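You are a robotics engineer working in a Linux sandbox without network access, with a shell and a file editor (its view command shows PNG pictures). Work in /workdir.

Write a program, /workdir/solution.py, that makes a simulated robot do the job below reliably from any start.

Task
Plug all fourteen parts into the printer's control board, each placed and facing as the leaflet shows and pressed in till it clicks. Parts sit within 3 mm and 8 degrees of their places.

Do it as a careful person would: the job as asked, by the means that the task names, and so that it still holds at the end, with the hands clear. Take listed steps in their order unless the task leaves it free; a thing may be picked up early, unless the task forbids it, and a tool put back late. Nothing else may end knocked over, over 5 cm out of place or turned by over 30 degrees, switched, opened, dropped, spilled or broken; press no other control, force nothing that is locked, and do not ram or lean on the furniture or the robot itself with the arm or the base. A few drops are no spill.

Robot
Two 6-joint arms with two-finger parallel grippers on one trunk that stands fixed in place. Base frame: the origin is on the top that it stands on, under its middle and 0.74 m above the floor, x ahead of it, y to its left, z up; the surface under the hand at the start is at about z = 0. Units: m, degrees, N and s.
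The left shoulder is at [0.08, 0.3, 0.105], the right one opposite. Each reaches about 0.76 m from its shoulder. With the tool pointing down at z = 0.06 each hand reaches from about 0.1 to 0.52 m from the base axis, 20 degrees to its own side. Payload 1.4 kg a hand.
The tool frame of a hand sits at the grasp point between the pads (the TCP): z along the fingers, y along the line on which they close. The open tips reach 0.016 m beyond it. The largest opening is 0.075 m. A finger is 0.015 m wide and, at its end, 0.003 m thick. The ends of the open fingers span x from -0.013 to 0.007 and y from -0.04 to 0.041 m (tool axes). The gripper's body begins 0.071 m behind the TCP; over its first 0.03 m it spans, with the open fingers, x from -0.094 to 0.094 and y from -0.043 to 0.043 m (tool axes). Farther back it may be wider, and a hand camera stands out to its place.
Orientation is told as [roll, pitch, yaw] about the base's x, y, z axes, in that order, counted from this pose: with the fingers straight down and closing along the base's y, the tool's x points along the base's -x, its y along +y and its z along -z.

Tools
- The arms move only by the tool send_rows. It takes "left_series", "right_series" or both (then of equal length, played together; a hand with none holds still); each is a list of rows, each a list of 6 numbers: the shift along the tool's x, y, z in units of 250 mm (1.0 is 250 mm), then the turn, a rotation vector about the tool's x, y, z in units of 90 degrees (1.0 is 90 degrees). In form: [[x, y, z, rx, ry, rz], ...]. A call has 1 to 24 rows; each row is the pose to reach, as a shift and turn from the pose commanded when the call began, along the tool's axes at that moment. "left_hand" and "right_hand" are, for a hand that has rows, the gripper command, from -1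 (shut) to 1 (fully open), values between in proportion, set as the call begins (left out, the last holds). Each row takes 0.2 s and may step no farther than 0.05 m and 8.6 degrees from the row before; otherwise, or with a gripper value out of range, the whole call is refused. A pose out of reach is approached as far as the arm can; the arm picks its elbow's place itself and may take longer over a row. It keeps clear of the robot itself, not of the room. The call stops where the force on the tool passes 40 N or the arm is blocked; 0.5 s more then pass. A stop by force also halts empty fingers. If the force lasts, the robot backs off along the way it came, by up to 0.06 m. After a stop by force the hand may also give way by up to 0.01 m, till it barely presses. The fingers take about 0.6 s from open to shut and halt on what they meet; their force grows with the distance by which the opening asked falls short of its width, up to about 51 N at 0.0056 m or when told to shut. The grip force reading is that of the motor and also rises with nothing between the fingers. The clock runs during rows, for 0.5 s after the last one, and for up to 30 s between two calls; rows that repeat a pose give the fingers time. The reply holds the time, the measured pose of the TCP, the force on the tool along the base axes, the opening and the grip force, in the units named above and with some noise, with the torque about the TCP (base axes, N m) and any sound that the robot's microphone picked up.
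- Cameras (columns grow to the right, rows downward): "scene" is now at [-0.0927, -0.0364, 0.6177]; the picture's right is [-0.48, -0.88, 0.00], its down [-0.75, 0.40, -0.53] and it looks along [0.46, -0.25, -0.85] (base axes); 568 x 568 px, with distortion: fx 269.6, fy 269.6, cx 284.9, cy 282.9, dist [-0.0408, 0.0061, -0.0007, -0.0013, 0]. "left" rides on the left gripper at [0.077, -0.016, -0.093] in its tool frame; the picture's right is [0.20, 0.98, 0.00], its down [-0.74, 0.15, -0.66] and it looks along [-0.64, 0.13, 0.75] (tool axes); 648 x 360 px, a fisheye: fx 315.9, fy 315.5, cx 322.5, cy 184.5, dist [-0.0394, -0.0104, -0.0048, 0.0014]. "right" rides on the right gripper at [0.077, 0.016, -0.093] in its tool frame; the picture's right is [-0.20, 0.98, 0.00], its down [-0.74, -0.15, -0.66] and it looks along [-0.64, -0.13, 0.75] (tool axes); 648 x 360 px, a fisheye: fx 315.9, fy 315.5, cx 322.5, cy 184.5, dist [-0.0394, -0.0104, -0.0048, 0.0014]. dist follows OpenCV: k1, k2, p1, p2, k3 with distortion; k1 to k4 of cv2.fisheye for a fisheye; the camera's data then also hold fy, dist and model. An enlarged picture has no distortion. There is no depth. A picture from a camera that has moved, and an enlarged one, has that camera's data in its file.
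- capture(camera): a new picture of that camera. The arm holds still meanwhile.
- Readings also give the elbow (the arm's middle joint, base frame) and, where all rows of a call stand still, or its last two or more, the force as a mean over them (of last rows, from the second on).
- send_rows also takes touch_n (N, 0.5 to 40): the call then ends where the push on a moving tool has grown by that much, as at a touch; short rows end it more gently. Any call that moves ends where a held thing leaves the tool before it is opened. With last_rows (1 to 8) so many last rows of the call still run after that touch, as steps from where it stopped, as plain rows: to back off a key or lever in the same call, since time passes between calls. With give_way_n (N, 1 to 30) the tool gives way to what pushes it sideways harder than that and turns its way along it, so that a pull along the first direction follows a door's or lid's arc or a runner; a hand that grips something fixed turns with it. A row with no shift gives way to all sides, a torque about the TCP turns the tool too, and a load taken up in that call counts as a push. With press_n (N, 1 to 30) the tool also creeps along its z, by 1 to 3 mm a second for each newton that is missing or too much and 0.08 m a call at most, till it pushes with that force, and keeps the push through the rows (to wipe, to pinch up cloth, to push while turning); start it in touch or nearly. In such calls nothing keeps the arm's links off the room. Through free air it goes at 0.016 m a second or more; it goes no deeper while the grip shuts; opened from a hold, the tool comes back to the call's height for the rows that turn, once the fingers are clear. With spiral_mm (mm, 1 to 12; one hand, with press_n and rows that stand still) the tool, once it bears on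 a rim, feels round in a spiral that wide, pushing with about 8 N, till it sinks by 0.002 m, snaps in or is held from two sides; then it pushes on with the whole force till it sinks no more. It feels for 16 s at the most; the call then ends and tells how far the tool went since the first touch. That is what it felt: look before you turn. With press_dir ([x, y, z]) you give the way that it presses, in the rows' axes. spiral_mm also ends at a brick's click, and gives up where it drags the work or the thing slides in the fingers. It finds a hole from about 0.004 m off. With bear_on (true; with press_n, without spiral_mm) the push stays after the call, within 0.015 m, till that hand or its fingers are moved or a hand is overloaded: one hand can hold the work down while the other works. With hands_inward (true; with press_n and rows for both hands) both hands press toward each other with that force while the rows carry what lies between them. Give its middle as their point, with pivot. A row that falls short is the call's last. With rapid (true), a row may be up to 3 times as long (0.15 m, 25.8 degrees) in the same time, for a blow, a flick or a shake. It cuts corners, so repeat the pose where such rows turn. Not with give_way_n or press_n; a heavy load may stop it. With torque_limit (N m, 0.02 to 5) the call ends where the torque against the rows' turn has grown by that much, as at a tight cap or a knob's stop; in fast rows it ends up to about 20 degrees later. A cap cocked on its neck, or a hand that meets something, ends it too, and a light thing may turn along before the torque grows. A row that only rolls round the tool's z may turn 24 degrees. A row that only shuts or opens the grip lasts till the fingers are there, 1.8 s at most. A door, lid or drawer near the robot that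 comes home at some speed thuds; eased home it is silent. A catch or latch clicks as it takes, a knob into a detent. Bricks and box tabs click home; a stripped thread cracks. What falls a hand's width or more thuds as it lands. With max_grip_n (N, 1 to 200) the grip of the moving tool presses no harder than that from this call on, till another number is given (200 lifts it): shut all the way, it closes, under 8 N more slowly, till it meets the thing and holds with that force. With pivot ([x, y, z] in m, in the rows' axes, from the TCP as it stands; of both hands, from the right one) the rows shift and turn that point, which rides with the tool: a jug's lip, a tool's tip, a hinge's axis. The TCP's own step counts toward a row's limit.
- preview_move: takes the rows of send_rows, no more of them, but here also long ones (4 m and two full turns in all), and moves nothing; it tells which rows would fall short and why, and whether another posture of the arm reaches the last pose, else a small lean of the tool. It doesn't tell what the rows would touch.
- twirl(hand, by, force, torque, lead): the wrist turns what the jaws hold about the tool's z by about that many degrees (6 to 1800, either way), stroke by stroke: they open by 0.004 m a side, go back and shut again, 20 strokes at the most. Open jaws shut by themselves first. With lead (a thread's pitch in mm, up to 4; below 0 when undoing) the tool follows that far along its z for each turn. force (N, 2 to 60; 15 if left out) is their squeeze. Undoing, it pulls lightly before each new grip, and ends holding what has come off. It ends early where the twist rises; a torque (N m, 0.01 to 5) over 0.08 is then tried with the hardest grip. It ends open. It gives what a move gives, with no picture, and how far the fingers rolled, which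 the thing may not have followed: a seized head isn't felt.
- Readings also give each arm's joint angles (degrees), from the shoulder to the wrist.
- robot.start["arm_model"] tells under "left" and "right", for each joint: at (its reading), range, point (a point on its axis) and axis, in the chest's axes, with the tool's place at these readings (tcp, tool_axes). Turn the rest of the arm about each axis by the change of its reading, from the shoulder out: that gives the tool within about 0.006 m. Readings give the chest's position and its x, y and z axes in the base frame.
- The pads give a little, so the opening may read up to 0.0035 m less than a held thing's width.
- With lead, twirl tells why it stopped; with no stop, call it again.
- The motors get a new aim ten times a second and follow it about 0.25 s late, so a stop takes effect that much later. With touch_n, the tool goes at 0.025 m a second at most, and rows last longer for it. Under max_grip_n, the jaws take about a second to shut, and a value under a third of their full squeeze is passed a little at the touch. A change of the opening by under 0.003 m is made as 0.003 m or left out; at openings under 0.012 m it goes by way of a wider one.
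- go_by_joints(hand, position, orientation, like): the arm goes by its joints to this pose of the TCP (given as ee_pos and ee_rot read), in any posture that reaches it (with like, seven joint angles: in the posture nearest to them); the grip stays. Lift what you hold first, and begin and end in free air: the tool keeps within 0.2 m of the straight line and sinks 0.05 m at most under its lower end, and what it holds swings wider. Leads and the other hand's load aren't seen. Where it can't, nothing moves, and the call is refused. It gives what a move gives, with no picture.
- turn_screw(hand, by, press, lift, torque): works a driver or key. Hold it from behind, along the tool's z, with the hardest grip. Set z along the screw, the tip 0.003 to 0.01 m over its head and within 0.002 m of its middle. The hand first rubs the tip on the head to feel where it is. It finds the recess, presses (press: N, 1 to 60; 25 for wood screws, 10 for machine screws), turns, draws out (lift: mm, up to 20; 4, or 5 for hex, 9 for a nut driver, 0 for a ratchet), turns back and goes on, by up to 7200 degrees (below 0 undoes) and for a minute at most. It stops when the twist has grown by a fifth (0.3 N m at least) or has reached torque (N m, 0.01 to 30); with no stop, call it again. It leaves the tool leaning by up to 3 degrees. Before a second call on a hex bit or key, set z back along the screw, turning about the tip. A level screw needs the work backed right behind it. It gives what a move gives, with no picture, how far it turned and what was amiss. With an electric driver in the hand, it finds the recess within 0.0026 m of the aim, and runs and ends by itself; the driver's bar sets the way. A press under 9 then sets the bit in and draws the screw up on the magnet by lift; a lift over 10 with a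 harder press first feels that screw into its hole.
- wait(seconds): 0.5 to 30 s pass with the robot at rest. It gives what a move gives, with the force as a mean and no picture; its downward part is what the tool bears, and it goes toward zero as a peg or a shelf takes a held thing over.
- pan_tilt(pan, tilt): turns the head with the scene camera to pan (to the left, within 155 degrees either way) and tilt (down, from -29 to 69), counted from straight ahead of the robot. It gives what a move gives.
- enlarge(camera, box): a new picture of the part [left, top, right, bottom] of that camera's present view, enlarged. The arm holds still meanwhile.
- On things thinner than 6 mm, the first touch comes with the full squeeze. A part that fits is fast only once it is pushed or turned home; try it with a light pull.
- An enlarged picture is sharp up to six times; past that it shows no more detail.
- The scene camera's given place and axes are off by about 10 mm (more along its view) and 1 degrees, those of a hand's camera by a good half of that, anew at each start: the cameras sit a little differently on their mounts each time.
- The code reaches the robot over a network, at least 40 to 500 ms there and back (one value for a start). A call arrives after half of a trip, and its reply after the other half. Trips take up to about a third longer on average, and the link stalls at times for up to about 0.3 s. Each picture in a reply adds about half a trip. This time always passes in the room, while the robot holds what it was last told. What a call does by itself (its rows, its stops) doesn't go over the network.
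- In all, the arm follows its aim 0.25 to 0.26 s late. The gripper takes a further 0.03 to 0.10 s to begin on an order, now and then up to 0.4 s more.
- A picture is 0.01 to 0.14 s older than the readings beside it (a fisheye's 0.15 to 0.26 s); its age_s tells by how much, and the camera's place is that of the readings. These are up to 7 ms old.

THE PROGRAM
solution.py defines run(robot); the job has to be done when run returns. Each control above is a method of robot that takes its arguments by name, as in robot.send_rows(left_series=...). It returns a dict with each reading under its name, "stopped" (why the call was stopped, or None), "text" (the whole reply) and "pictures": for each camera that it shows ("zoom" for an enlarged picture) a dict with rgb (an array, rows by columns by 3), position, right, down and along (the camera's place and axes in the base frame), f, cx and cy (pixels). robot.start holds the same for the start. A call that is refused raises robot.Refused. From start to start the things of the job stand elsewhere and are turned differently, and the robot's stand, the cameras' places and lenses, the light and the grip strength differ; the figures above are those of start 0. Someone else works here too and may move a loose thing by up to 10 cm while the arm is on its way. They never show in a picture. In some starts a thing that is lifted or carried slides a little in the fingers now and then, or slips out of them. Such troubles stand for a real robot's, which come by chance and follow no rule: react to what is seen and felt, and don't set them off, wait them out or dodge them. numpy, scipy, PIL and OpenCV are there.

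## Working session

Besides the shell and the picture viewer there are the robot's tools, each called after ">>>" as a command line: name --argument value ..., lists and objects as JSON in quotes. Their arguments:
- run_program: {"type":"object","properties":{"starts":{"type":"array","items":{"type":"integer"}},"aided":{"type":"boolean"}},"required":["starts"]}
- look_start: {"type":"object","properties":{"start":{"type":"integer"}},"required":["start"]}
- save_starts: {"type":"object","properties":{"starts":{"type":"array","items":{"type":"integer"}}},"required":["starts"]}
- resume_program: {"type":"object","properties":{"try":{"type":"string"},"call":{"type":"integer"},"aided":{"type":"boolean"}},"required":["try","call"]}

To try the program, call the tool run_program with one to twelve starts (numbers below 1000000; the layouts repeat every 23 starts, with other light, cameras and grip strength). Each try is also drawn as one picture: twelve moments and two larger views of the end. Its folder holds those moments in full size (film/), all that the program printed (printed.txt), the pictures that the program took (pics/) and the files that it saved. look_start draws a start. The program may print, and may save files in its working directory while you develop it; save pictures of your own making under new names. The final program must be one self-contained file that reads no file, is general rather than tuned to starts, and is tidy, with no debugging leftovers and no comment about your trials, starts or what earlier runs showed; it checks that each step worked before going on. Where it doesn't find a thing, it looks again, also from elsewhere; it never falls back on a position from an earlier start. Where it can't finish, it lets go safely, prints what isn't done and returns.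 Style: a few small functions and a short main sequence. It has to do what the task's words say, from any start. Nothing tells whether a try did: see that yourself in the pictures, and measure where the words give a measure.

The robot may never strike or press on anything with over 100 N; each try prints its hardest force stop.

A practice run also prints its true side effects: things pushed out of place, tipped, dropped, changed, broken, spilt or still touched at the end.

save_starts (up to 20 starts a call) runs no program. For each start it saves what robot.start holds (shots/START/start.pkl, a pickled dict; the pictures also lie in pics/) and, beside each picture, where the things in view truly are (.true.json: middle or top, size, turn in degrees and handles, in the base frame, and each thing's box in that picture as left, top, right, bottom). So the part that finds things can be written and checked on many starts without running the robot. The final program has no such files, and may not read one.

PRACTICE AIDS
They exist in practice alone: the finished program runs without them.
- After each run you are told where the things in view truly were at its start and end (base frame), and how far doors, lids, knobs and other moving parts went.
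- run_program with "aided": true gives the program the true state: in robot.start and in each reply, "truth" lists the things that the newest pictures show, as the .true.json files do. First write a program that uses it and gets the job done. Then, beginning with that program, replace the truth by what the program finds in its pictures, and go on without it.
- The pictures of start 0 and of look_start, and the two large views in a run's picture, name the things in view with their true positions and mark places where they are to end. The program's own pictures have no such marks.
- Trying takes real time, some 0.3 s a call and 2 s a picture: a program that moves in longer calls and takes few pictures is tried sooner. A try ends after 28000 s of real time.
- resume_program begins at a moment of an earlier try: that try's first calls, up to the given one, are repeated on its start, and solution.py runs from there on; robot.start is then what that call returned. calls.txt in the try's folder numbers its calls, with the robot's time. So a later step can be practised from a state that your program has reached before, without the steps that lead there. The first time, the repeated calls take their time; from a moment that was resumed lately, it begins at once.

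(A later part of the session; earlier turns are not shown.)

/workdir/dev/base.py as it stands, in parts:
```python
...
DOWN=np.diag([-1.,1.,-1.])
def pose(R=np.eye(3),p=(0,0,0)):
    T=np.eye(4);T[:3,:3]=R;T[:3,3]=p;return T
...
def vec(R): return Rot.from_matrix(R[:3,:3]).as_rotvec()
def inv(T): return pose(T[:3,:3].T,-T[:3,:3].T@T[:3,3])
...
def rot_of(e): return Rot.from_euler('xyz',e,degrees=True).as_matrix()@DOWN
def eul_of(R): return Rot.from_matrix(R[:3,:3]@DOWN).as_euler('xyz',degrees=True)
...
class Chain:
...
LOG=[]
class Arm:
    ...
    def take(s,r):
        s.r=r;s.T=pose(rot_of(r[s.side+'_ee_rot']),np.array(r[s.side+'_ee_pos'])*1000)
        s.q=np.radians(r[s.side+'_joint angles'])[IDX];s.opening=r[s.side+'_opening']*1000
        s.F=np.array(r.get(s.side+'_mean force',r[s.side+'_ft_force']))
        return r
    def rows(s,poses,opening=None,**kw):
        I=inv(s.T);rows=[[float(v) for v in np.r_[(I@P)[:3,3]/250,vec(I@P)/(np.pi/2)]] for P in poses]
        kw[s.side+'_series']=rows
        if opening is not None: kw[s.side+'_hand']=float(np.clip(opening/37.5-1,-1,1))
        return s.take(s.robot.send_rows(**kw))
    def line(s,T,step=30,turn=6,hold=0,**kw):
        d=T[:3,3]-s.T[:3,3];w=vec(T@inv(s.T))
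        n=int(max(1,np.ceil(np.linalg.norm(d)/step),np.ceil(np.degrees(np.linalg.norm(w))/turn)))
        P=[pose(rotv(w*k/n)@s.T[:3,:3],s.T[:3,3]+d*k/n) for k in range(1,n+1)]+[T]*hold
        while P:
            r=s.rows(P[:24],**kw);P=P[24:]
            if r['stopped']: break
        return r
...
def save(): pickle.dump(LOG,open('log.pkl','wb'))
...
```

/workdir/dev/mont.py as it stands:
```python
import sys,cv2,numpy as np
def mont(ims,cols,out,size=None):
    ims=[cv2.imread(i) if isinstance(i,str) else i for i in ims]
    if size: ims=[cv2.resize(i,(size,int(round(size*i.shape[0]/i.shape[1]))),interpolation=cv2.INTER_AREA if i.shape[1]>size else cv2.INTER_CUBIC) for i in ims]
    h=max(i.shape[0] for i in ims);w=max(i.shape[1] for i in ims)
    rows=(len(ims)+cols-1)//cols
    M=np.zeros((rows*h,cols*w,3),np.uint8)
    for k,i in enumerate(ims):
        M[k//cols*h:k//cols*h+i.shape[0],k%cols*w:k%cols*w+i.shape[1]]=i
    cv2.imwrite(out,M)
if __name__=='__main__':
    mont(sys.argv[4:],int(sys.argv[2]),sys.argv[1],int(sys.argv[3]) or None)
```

View /tmp/a.png

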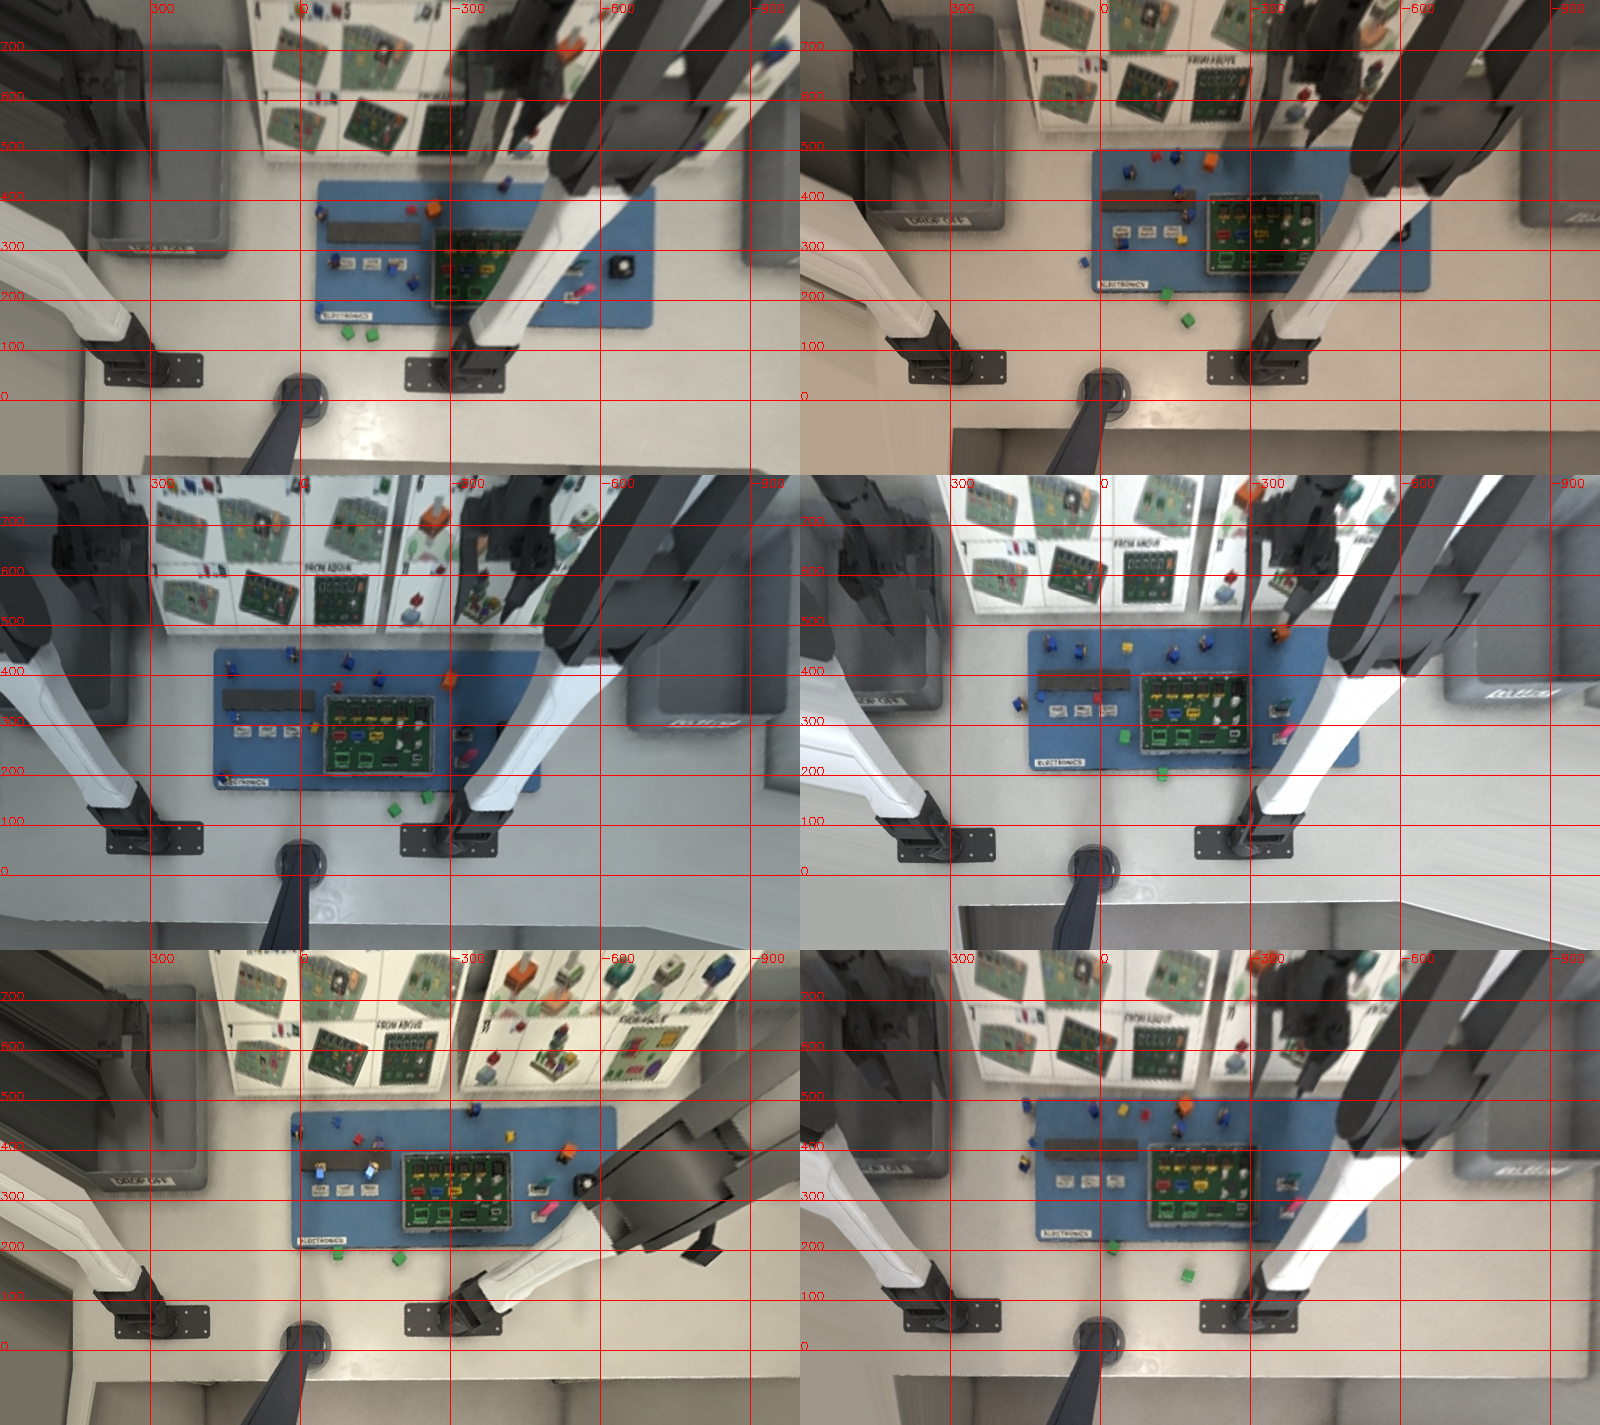

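```bash
cd /workdir/dev; cat > e3.py <<'E'
np.set_printoptions(precision=1,suppress=True,linewidth=200)
def err(a,T): return np.r_[a.T[:3,3]-T[:3,3],np.degrees(vec(a.T@inv(T)))]
def run(robot):
    a=Arm(robot,'right');rng=np.random.default_rng(0)
    for T in (pose(DOWN,[330,-300,80]),pose(rot_of([0,0,80]),[220,-290,80]),pose(rot_of([0,30,20]),[380,-130,70])):
        a.line(T,hold=1);print('big',err(a,T),a.F)
        for k in range(6): a.rows([T,T]);print('  fix',err(a,T),a.F)
        a.take(robot.wait(seconds=3));print('  wait',err(a,T))
        for d in ([1,0,0],[0,1,0],[-2,0,0],[0,-2,0],[0,0,2]):
            T=pose(p=d)@T;s=''
            for k in range(3): a.rows([T,T]);s+=str(err(a,T)[:3])
            print('  small',d,s)
        T0=T
        for k in range(6):
            a.rows([pose(p=[0,0,-3])@a.T]);print('  down',err(a,T0),a.F)
        a.line(T0)
    T=pose(DOWN,[200,-130,45]);a.line(pose(DOWN,[200,-130,90]),opening=0);a.line(T);a.rows([T,T]);a.rows([T,T])
    print(a.T[:3,3],a.F)
    r=a.line(pose(DOWN,[200,-130,10]),step=3,touch_n=3);print(r['text'],a.T[:3,3]);LOG.append(dict(T=a.T,q=a.q))
    for k in range(5): a.rows([pose(p=[0,0,-2])@a.T]*2);print('push',err(a,T),a.F)
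    a.line(T);a.rows([T,T]);print(err(a,T))
    r=a.rows([pose(p=[0,0,-15])@a.T]*8,press_n=10);print(r['text'],err(a,T));LOG.append(dict(T=a.T,q=a.q))
    r=a.rows([a.T]*8,press_n=28);print(r['text'],err(a,T))
    a.line(T);print(err(a,T));save()
E
cat base.py e3.py > ../solution.py
```

```text
(no output)
```

>>> run_program --starts '[0]'

```text
start 0: the program crashed; ended at 78 s after 62 calls; force stops 0; side effects: none; picture: runs/009_start0/film.png
truly, at the start (base frame, m): stepper driver middle [0.365, -0.029, 0.016], turned 32.0 degrees; stepper driver middle [0.27, -0.057, 0.019], turned 84.0 degrees; stepper driver middle [0.26, -0.17, 0.021], turned 180.0 degrees; stepper driver middle [0.234, -0.209, 0.016], turned -167.0 degrees; stepper driver middle [0.426, -0.382, 0.016], turned -50.0 degrees; red blade fuse middle [0.376, -0.205, 0.011], turned 104.0 degrees; blue blade fuse middle [0.182, -0.032, 0.011], turned 150.0 degrees; yellow blade fuse middle [0.355, -0.469, 0.011], turned 95.0 degrees; terminal block middle [0.134, -0.134, 0.007], turned 107.0 degrees; terminal block middle [0.137, -0.086, 0.007], turned -145.0 degrees; heater relay middle [0.376, -0.247, 0.016], turned -113.0 degrees; wireless card middle [0.268, -0.52, 0.027], turned -90.0 degrees; firmware stick middle [0.213, -0.52, 0.031], turned -90.0 degrees; board fan middle [0.268, -0.605, 0.02], turned -90.0 degrees; drop off tray middle [0.458, 0.27, 0.03], turned -90.0 degrees; electronics board middle [0.298, -0.35, 0.01], turned -90.0 degrees
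truly, at the end (base frame, m): stepper driver middle [0.365, -0.029, 0.016], turned 32.0 degrees; stepper driver middle [0.27, -0.057, 0.019], turned 84.0 degrees; stepper driver middle [0.26, -0.17, 0.021], turned 180.0 degrees; stepper driver middle [0.234, -0.209, 0.016], turned -167.0 degrees; stepper driver middle [0.426, -0.382, 0.016], turned -50.0 degrees; red blade fuse middle [0.376, -0.205, 0.011], turned 104.0 degrees; blue blade fuse middle [0.182, -0.032, 0.011], turned 150.0 degrees; yellow blade fuse middle [0.355, -0.469, 0.011], turned 95.0 degrees; terminal block middle [0.134, -0.134, 0.007], turned 107.0 degrees; terminal block middle [0.137, -0.086, 0.007], turned -145.0 degrees; heater relay middle [0.376, -0.247, 0.016], turned -113.0 degrees; wireless card middle [0.268, -0.52, 0.027], turned -90.0 degrees; firmware stick middle [0.213, -0.52, 0.031], turned -90.0 degrees; board fan middle [0.268, -0.605, 0.02], turned -90.0 degrees; drop off tray middle [0.458, 0.27, 0.03], turned -90.0 degrees; electronics board middle [0.298, -0.35, 0.01], turned -90.0 degrees
.6]
  small [0, 1, 0] [ 1.7 -1.4  0.8][ 1.5 -0.1  0.9][ 1.1 -0.1  0.9]
  small [-2, 0, 0] [2.7 0.1 0.3][-0.1  0.2 -1.6][-1.3 -0.3 -2. ]
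  small [0, -2, 0] [-1.3  1.2 -1.8][-0.8  0.5 -1.5][-0.8  0.3 -1. ]
  small [0, 0, 2] [-0.6  0.4 -0.2][-0.5  0.2 -0.2][-0.7  0.2 -0.1]
  down [-0.4  0.1 -0.2  0.  -0.3  0.2] [ 0.   0.8 -1.2]
  down [ 0.  -0.8 -0.4  0.  -0.4  0.1] [0.6 0.4 0.2]
  down [ 2.5 -1.  -0.8  0.  -0.9  0.1] [2.8 1.6 1.8]
  down [ 2.8 -0.9 -2.4  0.  -1.1  0.1] [ 1.5 -1.1  2.6]
  down [ 3.1 -1.  -4.7  0.  -1.2  0.1] [1.2 1.2 2.2]
  down [ 2.  -0.8 -8.   0.  -1.2  0.1] [1.6 1.6 2.6]
big [ 6.2  1.   5.4  0.2 -0.4 -1.5] [ 3.9 -0.7  2.6]
  fix [-1.6  0.2  0.3  0.   0.6  0.2] [4.7 0.5 2. ]
  fix [-2.9 -0.5 -0.6 -0.   0.5  0.5] [2.5 0.1 1.9]
  fix [-1.7  0.1 -0.7  0.   0.2  0.6] [ 1.5 -1.2  2. ]
  fix [-1.4  0.  -0.7  0.   0.2  0.5] [ 0.1 -0.3 -0.8]
  fix [-1.1 -0.2 -0.6 -0.1 -0.1 -0.2] [-1.1 -1.1 -1. ]
  fix [-1.2 -1.  -1.5 -0.2  0.2 -0.4] [-2.8  0.1 -1.7]
  wait [-1.  -0.9 -1.4 -0.2  0.1 -0.4]
  small [1, 0, 0] [-0.7 -0.1 -0.2][ 0.3 -0.3 -0.3][ 0.5 -0.2 -0.2]
  small [0, 1, 0] [ 0.4 -0.5  0. ][ 0.4 -0.7  0. ][ 0.5 -0.2  0.2]
  small [-2, 0, 0] [2.2 0.9 1.1][2. 1. 1.][1.9 0.6 2. ]
  small [0, -2, 0] [1.4 1.9 1.1][-0.1 -0.8 -0.4][-0.2 -0.7 -0.6]
  small [0, 0, 2] [-1.6 -1.2 -2.2][-2.5 -1.  -2.1][-2.1 -0.7 -0.9]
  down [-1.8 -0.6 -0.9 -0.1  0.4  0.3] [-1.4 -1.4 -0.7]
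  down [-1.  -0.1 -1.1 -0.   0.3  0.3] [-1.5 -0.5  0.9]
  down [ 2.2  0.7 -1.3  0.2 -0.5  0.3] [ 0.2 -0.4  2.4]
  down [ 2.8  0.9 -4.2  0.2 -0.6  0.3] [ 0.4 -0.6  2.8]
  down [ 2.5  1.1 -8.   0.2 -0.5  0.3] [0.3 0.1 2.2]
  down [  2.8   0.9 -10.4   0.2  -0.6   0.2] [-0.2 -1.1  1.8]
big [-51.5 -54.7   5.7   8.9  -7.7  19.9] [-6.4 -4.2 -1.7]
Traceback (most recent call last):
  File "solution.py", line 104, in run
    for k in range(6): a.rows([T,T]);print('  fix',err(a,T),a.F)
                       ~~~~~~^^^^^^^
  File "solution.py", line 54, in rows
    return s.take(s.robot.send_rows(**kw))
                  ~~~~~~~~~~~~~~~~~^^^^^^
Refused: row 1 steps farther than a row can; nothing moved
```

```bash
cd /workdir; head -22 runs/009_start0/printed.txt; head -c 1500 runs/009_start0/calls.txt
```

```text
big [ 0.   3.  -1.7  0.5  1.6 -0.2] [5.7 0.8 1. ]
  fix [ 1.5  0.9 -0.7  0.2 -0.5  0.2] [7.  0.5 2. ]
  fix [ 1.  -0.1 -0.6 -0.1 -0.6  0.1] [3.6 0.5 0.5]
  fix [ 0.1 -0.9 -0.3 -0.1 -0.3 -0.1] [ 2.3  1.  -1.5]
  fix [-1.2 -0.6 -0.1 -0.1  0.   0. ] [-0.3  0.1 -1.1]
  fix [-1.5 -0.4  0.  -0.1  0.1  0. ] [-1.  -0.3 -2.7]
  fix [-1.7 -0.3  0.1 -0.1  0.1  0. ] [-2.1 -0.3 -1.8]
  wait [-1.4 -0.3  0.4 -0.1  0.1  0. ]
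  small [1, 0, 0] [-2.2 -0.4  0.5][-0.3 -0.1  1.6][ 1.1 -0.3  0.6]
  small [0, 1, 0] [ 1.7 -1.4  0.8][ 1.5 -0.1  0.9][ 1.1 -0.1  0.9]
  small [-2, 0, 0] [2.7 0.1 0.3][-0.1  0.2 -1.6][-1.3 -0.3 -2. ]
  small [0, -2, 0] [-1.3  1.2 -1.8][-0.8  0.5 -1.5][-0.8  0.3 -1. ]
  small [0, 0, 2] [-0.6  0.4 -0.2][-0.5  0.2 -0.2][-0.7  0.2 -0.1]
  down [-0.4  0.1 -0.2  0.  -0.3  0.2] [ 0.   0.8 -1.2]
  down [ 0.  -0.8 -0.4  0.  -0.4  0.1] [0.6 0.4 0.2]
  down [ 2.5 -1.  -0.8  0.  -0.9  0.1] [2.8 1.6 1.8]
  down [ 2.8 -0.9 -2.4  0.  -1.1  0.1] [ 1.5 -1.1  2.6]
  down [ 3.1 -1.  -4.7  0.  -1.2  0.1] [1.2 1.2 2.2]
  down [ 2.  -0.8 -8.   0.  -1.2  0.1] [1.6 1.6 2.6]
big [ 6.2  1.   5.4  0.2 -0.4 -1.5] [ 3.9 -0.7  2.6]
  fix [-1.6  0.2  0.3  0.   0.6  0.2] [4.7 0.5 2. ]
  fix [-2.9 -0.5 -0.6 -0.   0.5  0.5] [2.5 0.1 1.9]
1 1.5 s send_rows
2 2.6 s send_rows
3 3.8 s send_rows
4 5.0 s send_rows
5 6.1 s send_rows
6 7.3 s send_rows
7 8.4 s send_rows
8 12.2 s wait
9 13.3 s send_rows
10 14.5 s send_rows
11 15.7 s send_rows
12 16.8 s send_rows
13 18.0 s send_rows
14 19.2 s send_rows
15 20.3 s send_rows
16 21.5 s send_rows
17 22.6 s send_rows
18 23.8 s send_rows
19 25.0 s send_rows
20 26.1 s send_rows
21 27.3 s send_rows
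22 28.4 s send_rows
23 29.6 s send_rows
24 30.6 s send_rows
25 31.5 s send_rows
26 32.6 s send_rows
27 33.6 s send_rows
28 34.5 s send_rows
29 35.5 s send_rows
30 36.5 s send_rows
31 40.2 s send_rows
32 41.4 s send_rows
33 42.5 s send_rows
34 43.7 s send_rows
35 44.9 s send_rows
36 46.0 s send_rows
37 47.2 s send_rows
38 50.9 s wait
39 52.1 s send_rows
40 53.3 s send_rows
41 54.5 s send_rows
42 55.7 s send_rows
43 56.9 s send_rows
44 58.0 s send_rows
45 59.2 s send_rows
46 60.3 s send_rows
47 61.5 s send_rows
48 62.7 s send_rows
49 63.8 s send_rows
50 65.0 s send_rows
51 66.1 s send_rows
52 67.3 s send_rows
53 68.5 s send_rows
54 69.4 s send_rows
55 70.4 s send_rows
56 71.3 s send_rows
57 72.3 s send_rows
58 73.3 s send_rows
59 74.2 s send_rows
60 75.2 s send_rows
61 77.8 s send_rows
```

```bash
cd /workdir/dev; cat > kin2.py <<'E'
def spin(axis,a):
    a=np.asarray(a,float);R=np.zeros(a.shape+(3,3));i,j=(axis+1)%3,(axis+2)%3
    R[...,axis,axis]=1;R[...,i,i]=R[...,j,j]=np.cos(a);R[...,j,i]=np.sin(a);R[...,i,j]=-np.sin(a);return R
R0=np.array([[0,0,1],[0,1,0],[-1,0,0.]])
def fk(q):
    R1=spin(2,q[0]);R2=R1@spin(1,q[1]);R4=R2@spin(1,q[2]);R5=R4@spin(1,q[3]);R=R5@spin(2,q[4])@spin(0,q[5])@R0
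    return pose(R,R1@[20,0,105]+R2@[0,0,264]+R4@[245,0,60]+R5@[74,0,0]+R@[44,0,166.3])
def ik(T):
    R=T[:3,:3];w=T[:3,3]-R@[44,0,166.3];q1=np.arctan2(w[1],w[0]);M=spin(2,-q1)@R@R0.T
    q6=np.arcsin(M[1,0]);q7=np.arctan2(-M[1,2],M[1,1]);p=np.arctan2(-M[2,0],M[0,0])
    x=np.hypot(w[0],w[1])-20-74*np.cos(p);z=w[2]-105+74*np.sin(p);d=np.hypot(x,z);L=np.hypot(245,60)
    q2=np.arctan2(x,z)-np.arccos((d*d+264**2-L*L)/(2*d*264));q4=np.arccos((d*d-264**2-L*L)/(2*264*L))-np.arctan2(245,60)
    return np.array([q1,q2,q4,p-q2-q4,q6,q7])
E
cat > e4.py <<'E'
np.set_printoptions(precision=2,suppress=True,linewidth=200)
def run(robot):
    a=Arm(robot,'right');rng=np.random.default_rng(0);B=pose(p=[60,-300,0]);log=[]
    for T in (pose(DOWN,[330,-300,95]),pose(rot_of([0,0,80]),[220,-290,90]),pose(rot_of([20,-25,20]),[400,-130,80])):
        r=a.take(robot.go_by_joints(hand='right',position=list(T[:3,3]/1000),orientation=list(eul_of(T))));print(r['text'][:200])
        cmd=T;q0=ik(inv(B)@T);log.append((0,q0,ik(inv(B)@a.T),a.F,a.q))
        amp=np.radians([1.5,1.5,1.5,3,3,3]);per=np.array([22,17,27,19,24,15])
        for k in range(1,56):
            q=q0+amp*np.sin(2*np.pi*k/per);N=B@fk(q);D=inv(cmd)@N
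            r=a.take(robot.send_rows(right_series=[list(np.r_[D[:3,3]/250,vec(D)/(np.pi/2)])]*2));cmd=N
            log.append((k,q,ik(inv(B)@a.T),a.F,a.q))
            if r['stopped']: print(r['stopped'])
    pickle.dump(log,open('log.pkl','wb'))
E
cat base.py kin2.py e4.py > ../solution.py; cat base.py kin2.py > /tmp/t.py; cat >> /tmp/t.py <<'E'
S=pickle.load(open('/workdir/shots/11/start.pkl','rb'));ch=Chain(S,'right')
for q in ([10,20,80,70,60,30],[-40,0,120,30,120,-80]):
    T=pose(p=[-60,300,0])@ch.fk(np.radians(q));print(np.degrees(ik(T)).round(2),abs(fk(ik(T))-T).max())
E
python /tmp/t.py
```

```text
[ 10.    20.   -10.    70.01  29.99  30.01] 8.526512829121202e-14
[-40.03   0.    30.01  29.98 -29.99 -80.02] 8.526512829121202e-14
```

>>> run_program --starts '[0]'

```text
start 0: the program ran to its end; ended at 197 s after 168 calls; force stops 0; side effects: none; picture: runs/010_start0/film.png
truly, at the start (base frame, m): stepper driver middle [0.365, -0.029, 0.016], turned 32.0 degrees; stepper driver middle [0.27, -0.057, 0.019], turned 84.0 degrees; stepper driver middle [0.26, -0.17, 0.021], turned 180.0 degrees; stepper driver middle [0.234, -0.209, 0.016], turned -167.0 degrees; stepper driver middle [0.426, -0.382, 0.016], turned -50.0 degrees; red blade fuse middle [0.376, -0.205, 0.011], turned 104.0 degrees; blue blade fuse middle [0.182, -0.032, 0.011], turned 150.0 degrees; yellow blade fuse middle [0.355, -0.469, 0.011], turned 95.0 degrees; terminal block middle [0.134, -0.134, 0.007], turned 107.0 degrees; terminal block middle [0.137, -0.086, 0.007], turned -145.0 degrees; heater relay middle [0.376, -0.247, 0.016], turned -113.0 degrees; wireless card middle [0.268, -0.52, 0.027], turned -90.0 degrees; firmware stick middle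 [0.213, -0.52, 0.031], turned -90.0 degrees; board fan middle [0.268, -0.605, 0.02], turned -90.0 degrees; drop off tray middle [0.458, 0.27, 0.03], turned -90.0 degrees; electronics board middle [0.298, -0.35, 0.01], turned -90.0 degrees
truly, at the end (base frame, m): stepper driver middle [0.365, -0.029, 0.016], turned 32.0 degrees; stepper driver middle [0.27, -0.057, 0.019], turned 84.0 degrees; stepper driver middle [0.26, -0.17, 0.021], turned 180.0 degrees; stepper driver middle [0.234, -0.209, 0.016], turned -167.0 degrees; stepper driver middle [0.426, -0.382, 0.016], turned -50.0 degrees; red blade fuse middle [0.376, -0.205, 0.011], turned 104.0 degrees; blue blade fuse middle [0.182, -0.032, 0.011], turned 150.0 degrees; terminal block middle [0.134, -0.134, 0.007], turned 107.0 degrees; terminal block middle [0.137, -0.086, 0.007], turned -145.0 degrees; heater relay middle [0.376, -0.247, 0.016], turned -113.0 degrees; firmware stick middle [0.213, -0.52, 0.031], turned -90.0 degrees; board fan middle [0.268, -0.605, 0.02], turned -90.0 degrees; drop off tray middle [0.458, 0.27, 0.03], turned -90.0 degrees; control board leaflet middle [0.572, -0.125, 0.133], turned -90.0 degrees; electronics board middle [0.298, -0.35, 0.01], turned -90.0 degrees; control board case middle [0.258, -0.35, 0.023], turned -90.0 degrees
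time: 1.2
left_ee_pos: [0.3974, 0.2942, 0.1174]
left_ee_rot: [-0.6, 0.2, 0.3]
left_ft_force: [-0.3, -0.2, 0.9]
left_ft_torque: [0.0, -0.01, 0.02]
left_opening: 0.075
left_gripper_force: 0.2
left_joint
time: 66.8
left_ee_pos: [0.3973, 0.2943, 0.1174]
left_ee_rot: [-0.6, 0.2, 0.4]
left_ft_force: [1.2, 0.3, -0.2]
left_ft_torque: [0.0, -0.01, -0.02]
left_opening: 0.075
left_gripper_force: 0.0
left_join
time: 132.2
left_ee_pos: [0.3973, 0.2944, 0.1174]
left_ee_rot: [-0.6, 0.2, 0.4]
left_ft_force: [0.6, 0.2, -0.3]
left_ft_torque: [-0.01, 0.05, 0.02]
left_opening: 0.075
left_gripper_force: 0.0
left_joi
```

```bash
cd /workdir/dev; cat > pl.py <<'E'
import numpy as np,cv2
def plot(series,size=(520,230),title='',xs=None):
    W,H=size;im=np.full((H,W,3),255,np.uint8);lo=min(np.min(s) for s in series);hi=max(np.max(s) for s in series)+1e-9
    cols=[(200,0,0),(0,0,220),(0,150,0),(0,140,200),(150,0,150),(0,0,0)]
    y=lambda v:(H-8-(np.asarray(v)-lo)/(hi-lo)*(H-26))
    if lo<0<hi: cv2.line(im,(0,int(y(0))),(W,int(y(0))),(190,190,190))
    for s,c in zip(series,cols):
        x=np.linspace(5,W-5,len(s));P=np.stack([x,y(s)],1).astype(np.int32);cv2.polylines(im,[P],False,c,1,cv2.LINE_AA)
    cv2.putText(im,f'{title} {lo:.2f}..{hi:.2f}',(4,13),0,.45,(0,0,0));cv2.rectangle(im,(0,0),(W-1,H-1),(0,0,0));return im
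E
cat > a4.py <<'E'
from pl import *
from mont import mont
import pickle
L=pickle.load(open('../runs/010_start0/log.pkl','rb'));ims=[]
for j in range(6):
    for s in range(3):
        l=L[56*s:56*s+56];c=np.degrees([x[1][j] for x in l]);m=np.degrees([x[2][j] for x in l])
        ims.append(plot([c-c[0],m-c[0],c-m],title=f'J{j} pose{s} lag {np.min(c-m):.2f} {np.max(c-m):.2f}'))
mont(ims,3,'/tmp/a.png')
E
python a4.py
```

```text
(no output)
```

View /tmp/a.png

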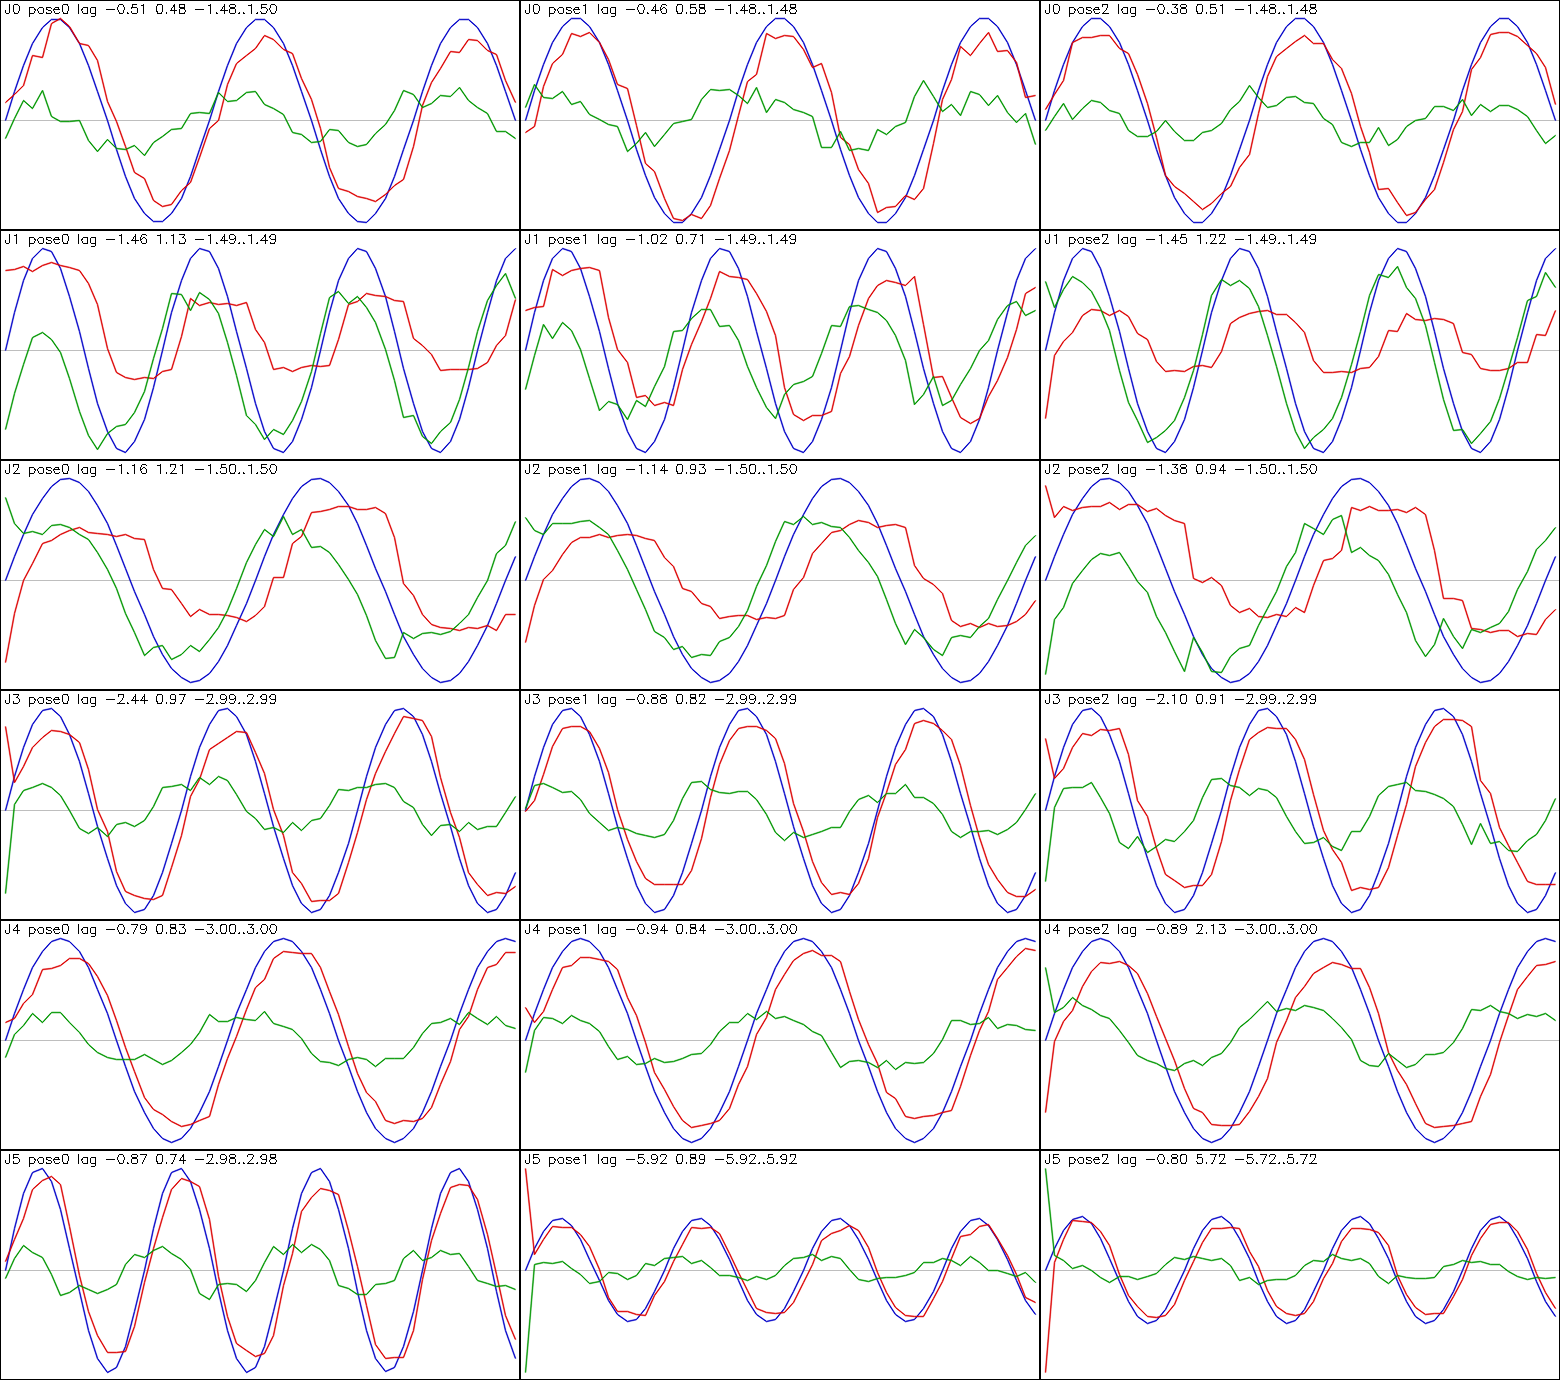

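```bash
cd /workdir/dev; cat > e5.py <<'E'
np.set_printoptions(precision=2,suppress=True,linewidth=200)
def run(robot):
    a=Arm(robot,'right');rng=np.random.default_rng(0);B=pose(p=[60,-300,0]);log=[]
    BAND=np.radians([.35,1.,.9,.6,.6,.55])*[1,1,-1,1,1,1]
    st={}
    def send(Q,**kw):
        I=inv(st['cmd']);P=[B@fk(q) for q in Q];st['cmd']=P[-1]
        return a.take(robot.send_rows(right_series=[list(np.r_[(I@N)[:3,3]/250,vec(I@N)/(np.pi/2)]) for N in P],**kw))
    V={'none':[0,0],'a':list(np.linspace(2,.6,10)*(-1)**np.arange(10))+[0],'b':list(np.linspace(2.2,.7,20)*(-1)**np.arange(20))+[0],'c':list(np.repeat(np.linspace(1.6,.6,10)*(-1)**np.arange(10),2))+[0],
       'd':list(np.linspace(3,1,20)*(-1)**np.arange(20))+[0]}
    for T in (pose(DOWN,[300,-300,90]),pose(rot_of([0,0,80]),[220,-290,90])):
        r=a.take(robot.go_by_joints(hand='right',position=list(T[:3,3]/1000),orientation=list(eul_of(T))));st['cmd']=T;q0=ik(inv(B)@T)
        for name,w in V.items():
            E=[];EQ=[];E2=[]
            for k in range(7):
                N=pose(p=rng.normal(0,2,3))@T;q=ik(inv(B)@N)
                send([q+rng.choice([-1,1],6)*np.radians(2)]*2+[q+BAND*x for x in w]);E.append(a.T[:3,3]-N[:3,3]);eq=ik(inv(B)@a.T)-q;EQ.append(np.degrees(eq))
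                if name!='none':
                    send([q-eq+BAND*x for x in w[len(w)//3:]]);E2.append(a.T[:3,3]-N[:3,3])
            print(name,'mean',np.mean(E,0),'sd',np.std(E,0),'joint mean',np.mean(EQ,0),'sd',np.std(EQ,0),'second',np.sqrt(np.mean(np.square(E2),0)) if E2 else '')
E
cat base.py kin2.py e5.py > ../solution.py
```

```text
(no output)
```

>>> run_program --starts '[0]'

```text
start 0: the program ran to its end; ended at 480 s after 128 calls; force stops 0; side effects: none; picture: runs/011_start0/film.png
truly, at the start (base frame, m): stepper driver middle [0.365, -0.029, 0.016], turned 32.0 degrees; stepper driver middle [0.27, -0.057, 0.019], turned 84.0 degrees; stepper driver middle [0.26, -0.17, 0.021], turned 180.0 degrees; stepper driver middle [0.234, -0.209, 0.016], turned -167.0 degrees; stepper driver middle [0.426, -0.382, 0.016], turned -50.0 degrees; red blade fuse middle [0.376, -0.205, 0.011], turned 104.0 degrees; blue blade fuse middle [0.182, -0.032, 0.011], turned 150.0 degrees; yellow blade fuse middle [0.355, -0.469, 0.011], turned 95.0 degrees; terminal block middle [0.134, -0.134, 0.007], turned 107.0 degrees; terminal block middle [0.137, -0.086, 0.007], turned -145.0 degrees; heater relay middle [0.376, -0.247, 0.016], turned -113.0 degrees; wireless card middle [0.268, -0.52, 0.027], turned -90.0 degrees; firmware stick middle [0.213, -0.52, 0.031], turned -90.0 degrees; board fan middle [0.268, -0.605, 0.02], turned -90.0 degrees; drop off tray middle [0.458, 0.27, 0.03], turned -90.0 degrees; electronics board middle [0.298, -0.35, 0.01], turned -90.0 degrees
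truly, at the end (base frame, m): stepper driver middle [0.365, -0.029, 0.016], turned 32.0 degrees; stepper driver middle [0.27, -0.057, 0.019], turned 84.0 degrees; stepper driver middle [0.26, -0.17, 0.021], turned 180.0 degrees; stepper driver middle [0.234, -0.209, 0.016], turned -167.0 degrees; stepper driver middle [0.426, -0.382, 0.016], turned -50.0 degrees; red blade fuse middle [0.376, -0.205, 0.011], turned 104.0 degrees; blue blade fuse middle [0.182, -0.032, 0.011], turned 150.0 degrees; yellow blade fuse middle [0.355, -0.469, 0.011], turned 95.0 degrees; terminal block middle [0.134, -0.134, 0.007], turned 107.0 degrees; terminal block middle [0.137, -0.086, 0.007], turned -145.0 degrees; heater relay middle [0.376, -0.247, 0.016], turned -113.0 degrees; wireless card middle [0.268, -0.52, 0.027], turned -90.0 degrees; firmware stick middle [0.213, -0.52, 0.031], turned -90.0 degrees; board fan middle [0.268, -0.605, 0.02], turned -90.0 degrees; control board case middle [0.258, -0.35, 0.023], turned -90.0 degrees; electronics board middle [0.298, -0.35, 0.01], turned -90.0 degrees
none mean [-0.8   1.1   0.64] sd [3.79 1.42 4.23] joint mean [ 0.19  0.28 -0.34  0.56  0.08  0.12] sd [0.38 0.83 0.68 0.12 0.66 0.5 ] second 
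a mean [-1.67  0.14 -2.8 ] sd [2.53 1.54 1.81] joint mean [ 0.02  0.39  0.36 -0.04 -0.    0.1 ] sd [0.15 0.41 0.42 0.28 0.33 0.28] second [0.7  0.49 1.01]
b mean [-0.72 -0.06 -0.9 ] sd [1.64 0.85 1.51] joint mean [ 0.03  0.14  0.11  0.04 -0.1   0.13] sd [0.11 0.26 0.31 0.2  0.27 0.13] second [0.81 0.44 0.78]
c mean [-0.88  0.75 -0.91] sd [0.57 0.31 0.4 ] joint mean [ 0.16  0.12  0.13  0.04 -0.01  0.14] sd [0.05 0.09 0.12 0.1  0.03 0.1 ] second [0.66 0.3  0.56]
d mean [-0.59  0.94 -1.11] sd [0.57 0.67 0.73] joint mean [0.17 0.31 0.   0.12 0.03 0.18] sd [0.1  0.15 0.12 0.1  0.16 0.09] second [0.59 0.59 0.54]
none mean [-1.92 -0.48 -1.06] sd [5.03 1.61 3.5 ] joint mean [-0.27  0.04  0.23  0.18  0.28 -0.03] sd [0.52 0.57 0.82 0.73 0.57 0.48] second 
a mean [-1.3  -0.58 -1.13] sd [1.57 1.22 2.03] joint mean [ 0.01  0.06  0.26  0.04 -0.07  0.04] sd [0.1  0.11 0.47 0.3  0.36 0.1 ] second [0.54 0.34 0.5 ]
b mean [-1.17 -0.01 -1.07] sd [1.42 1.11 1.14] joint mean [0.04 0.05 0.23 0.01 0.07 0.09] sd [0.14 0.13 0.34 0.17 0.27 0.11] second [0.52 0.72 0.78]
c mean [-0.71 -0.56 -0.98] sd [0.19 0.35 0.45] joint mean [-0.06  0.    0.25 -0.06 -0.05 -0.09] sd [0.08 0.09 0.06 0.09 0.05 0.08] second [0.64 0.47 0.71]
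d mean [-1.09 -1.06 -0.77] sd [0.75 0.71 0.64] joint mean [-0.15 -0.    0.21  0.08 -0.09 -0.06] sd [0.15 0.09 0.19 0.11 0.15 0.13] second [0.92 0.53 1.33]
```

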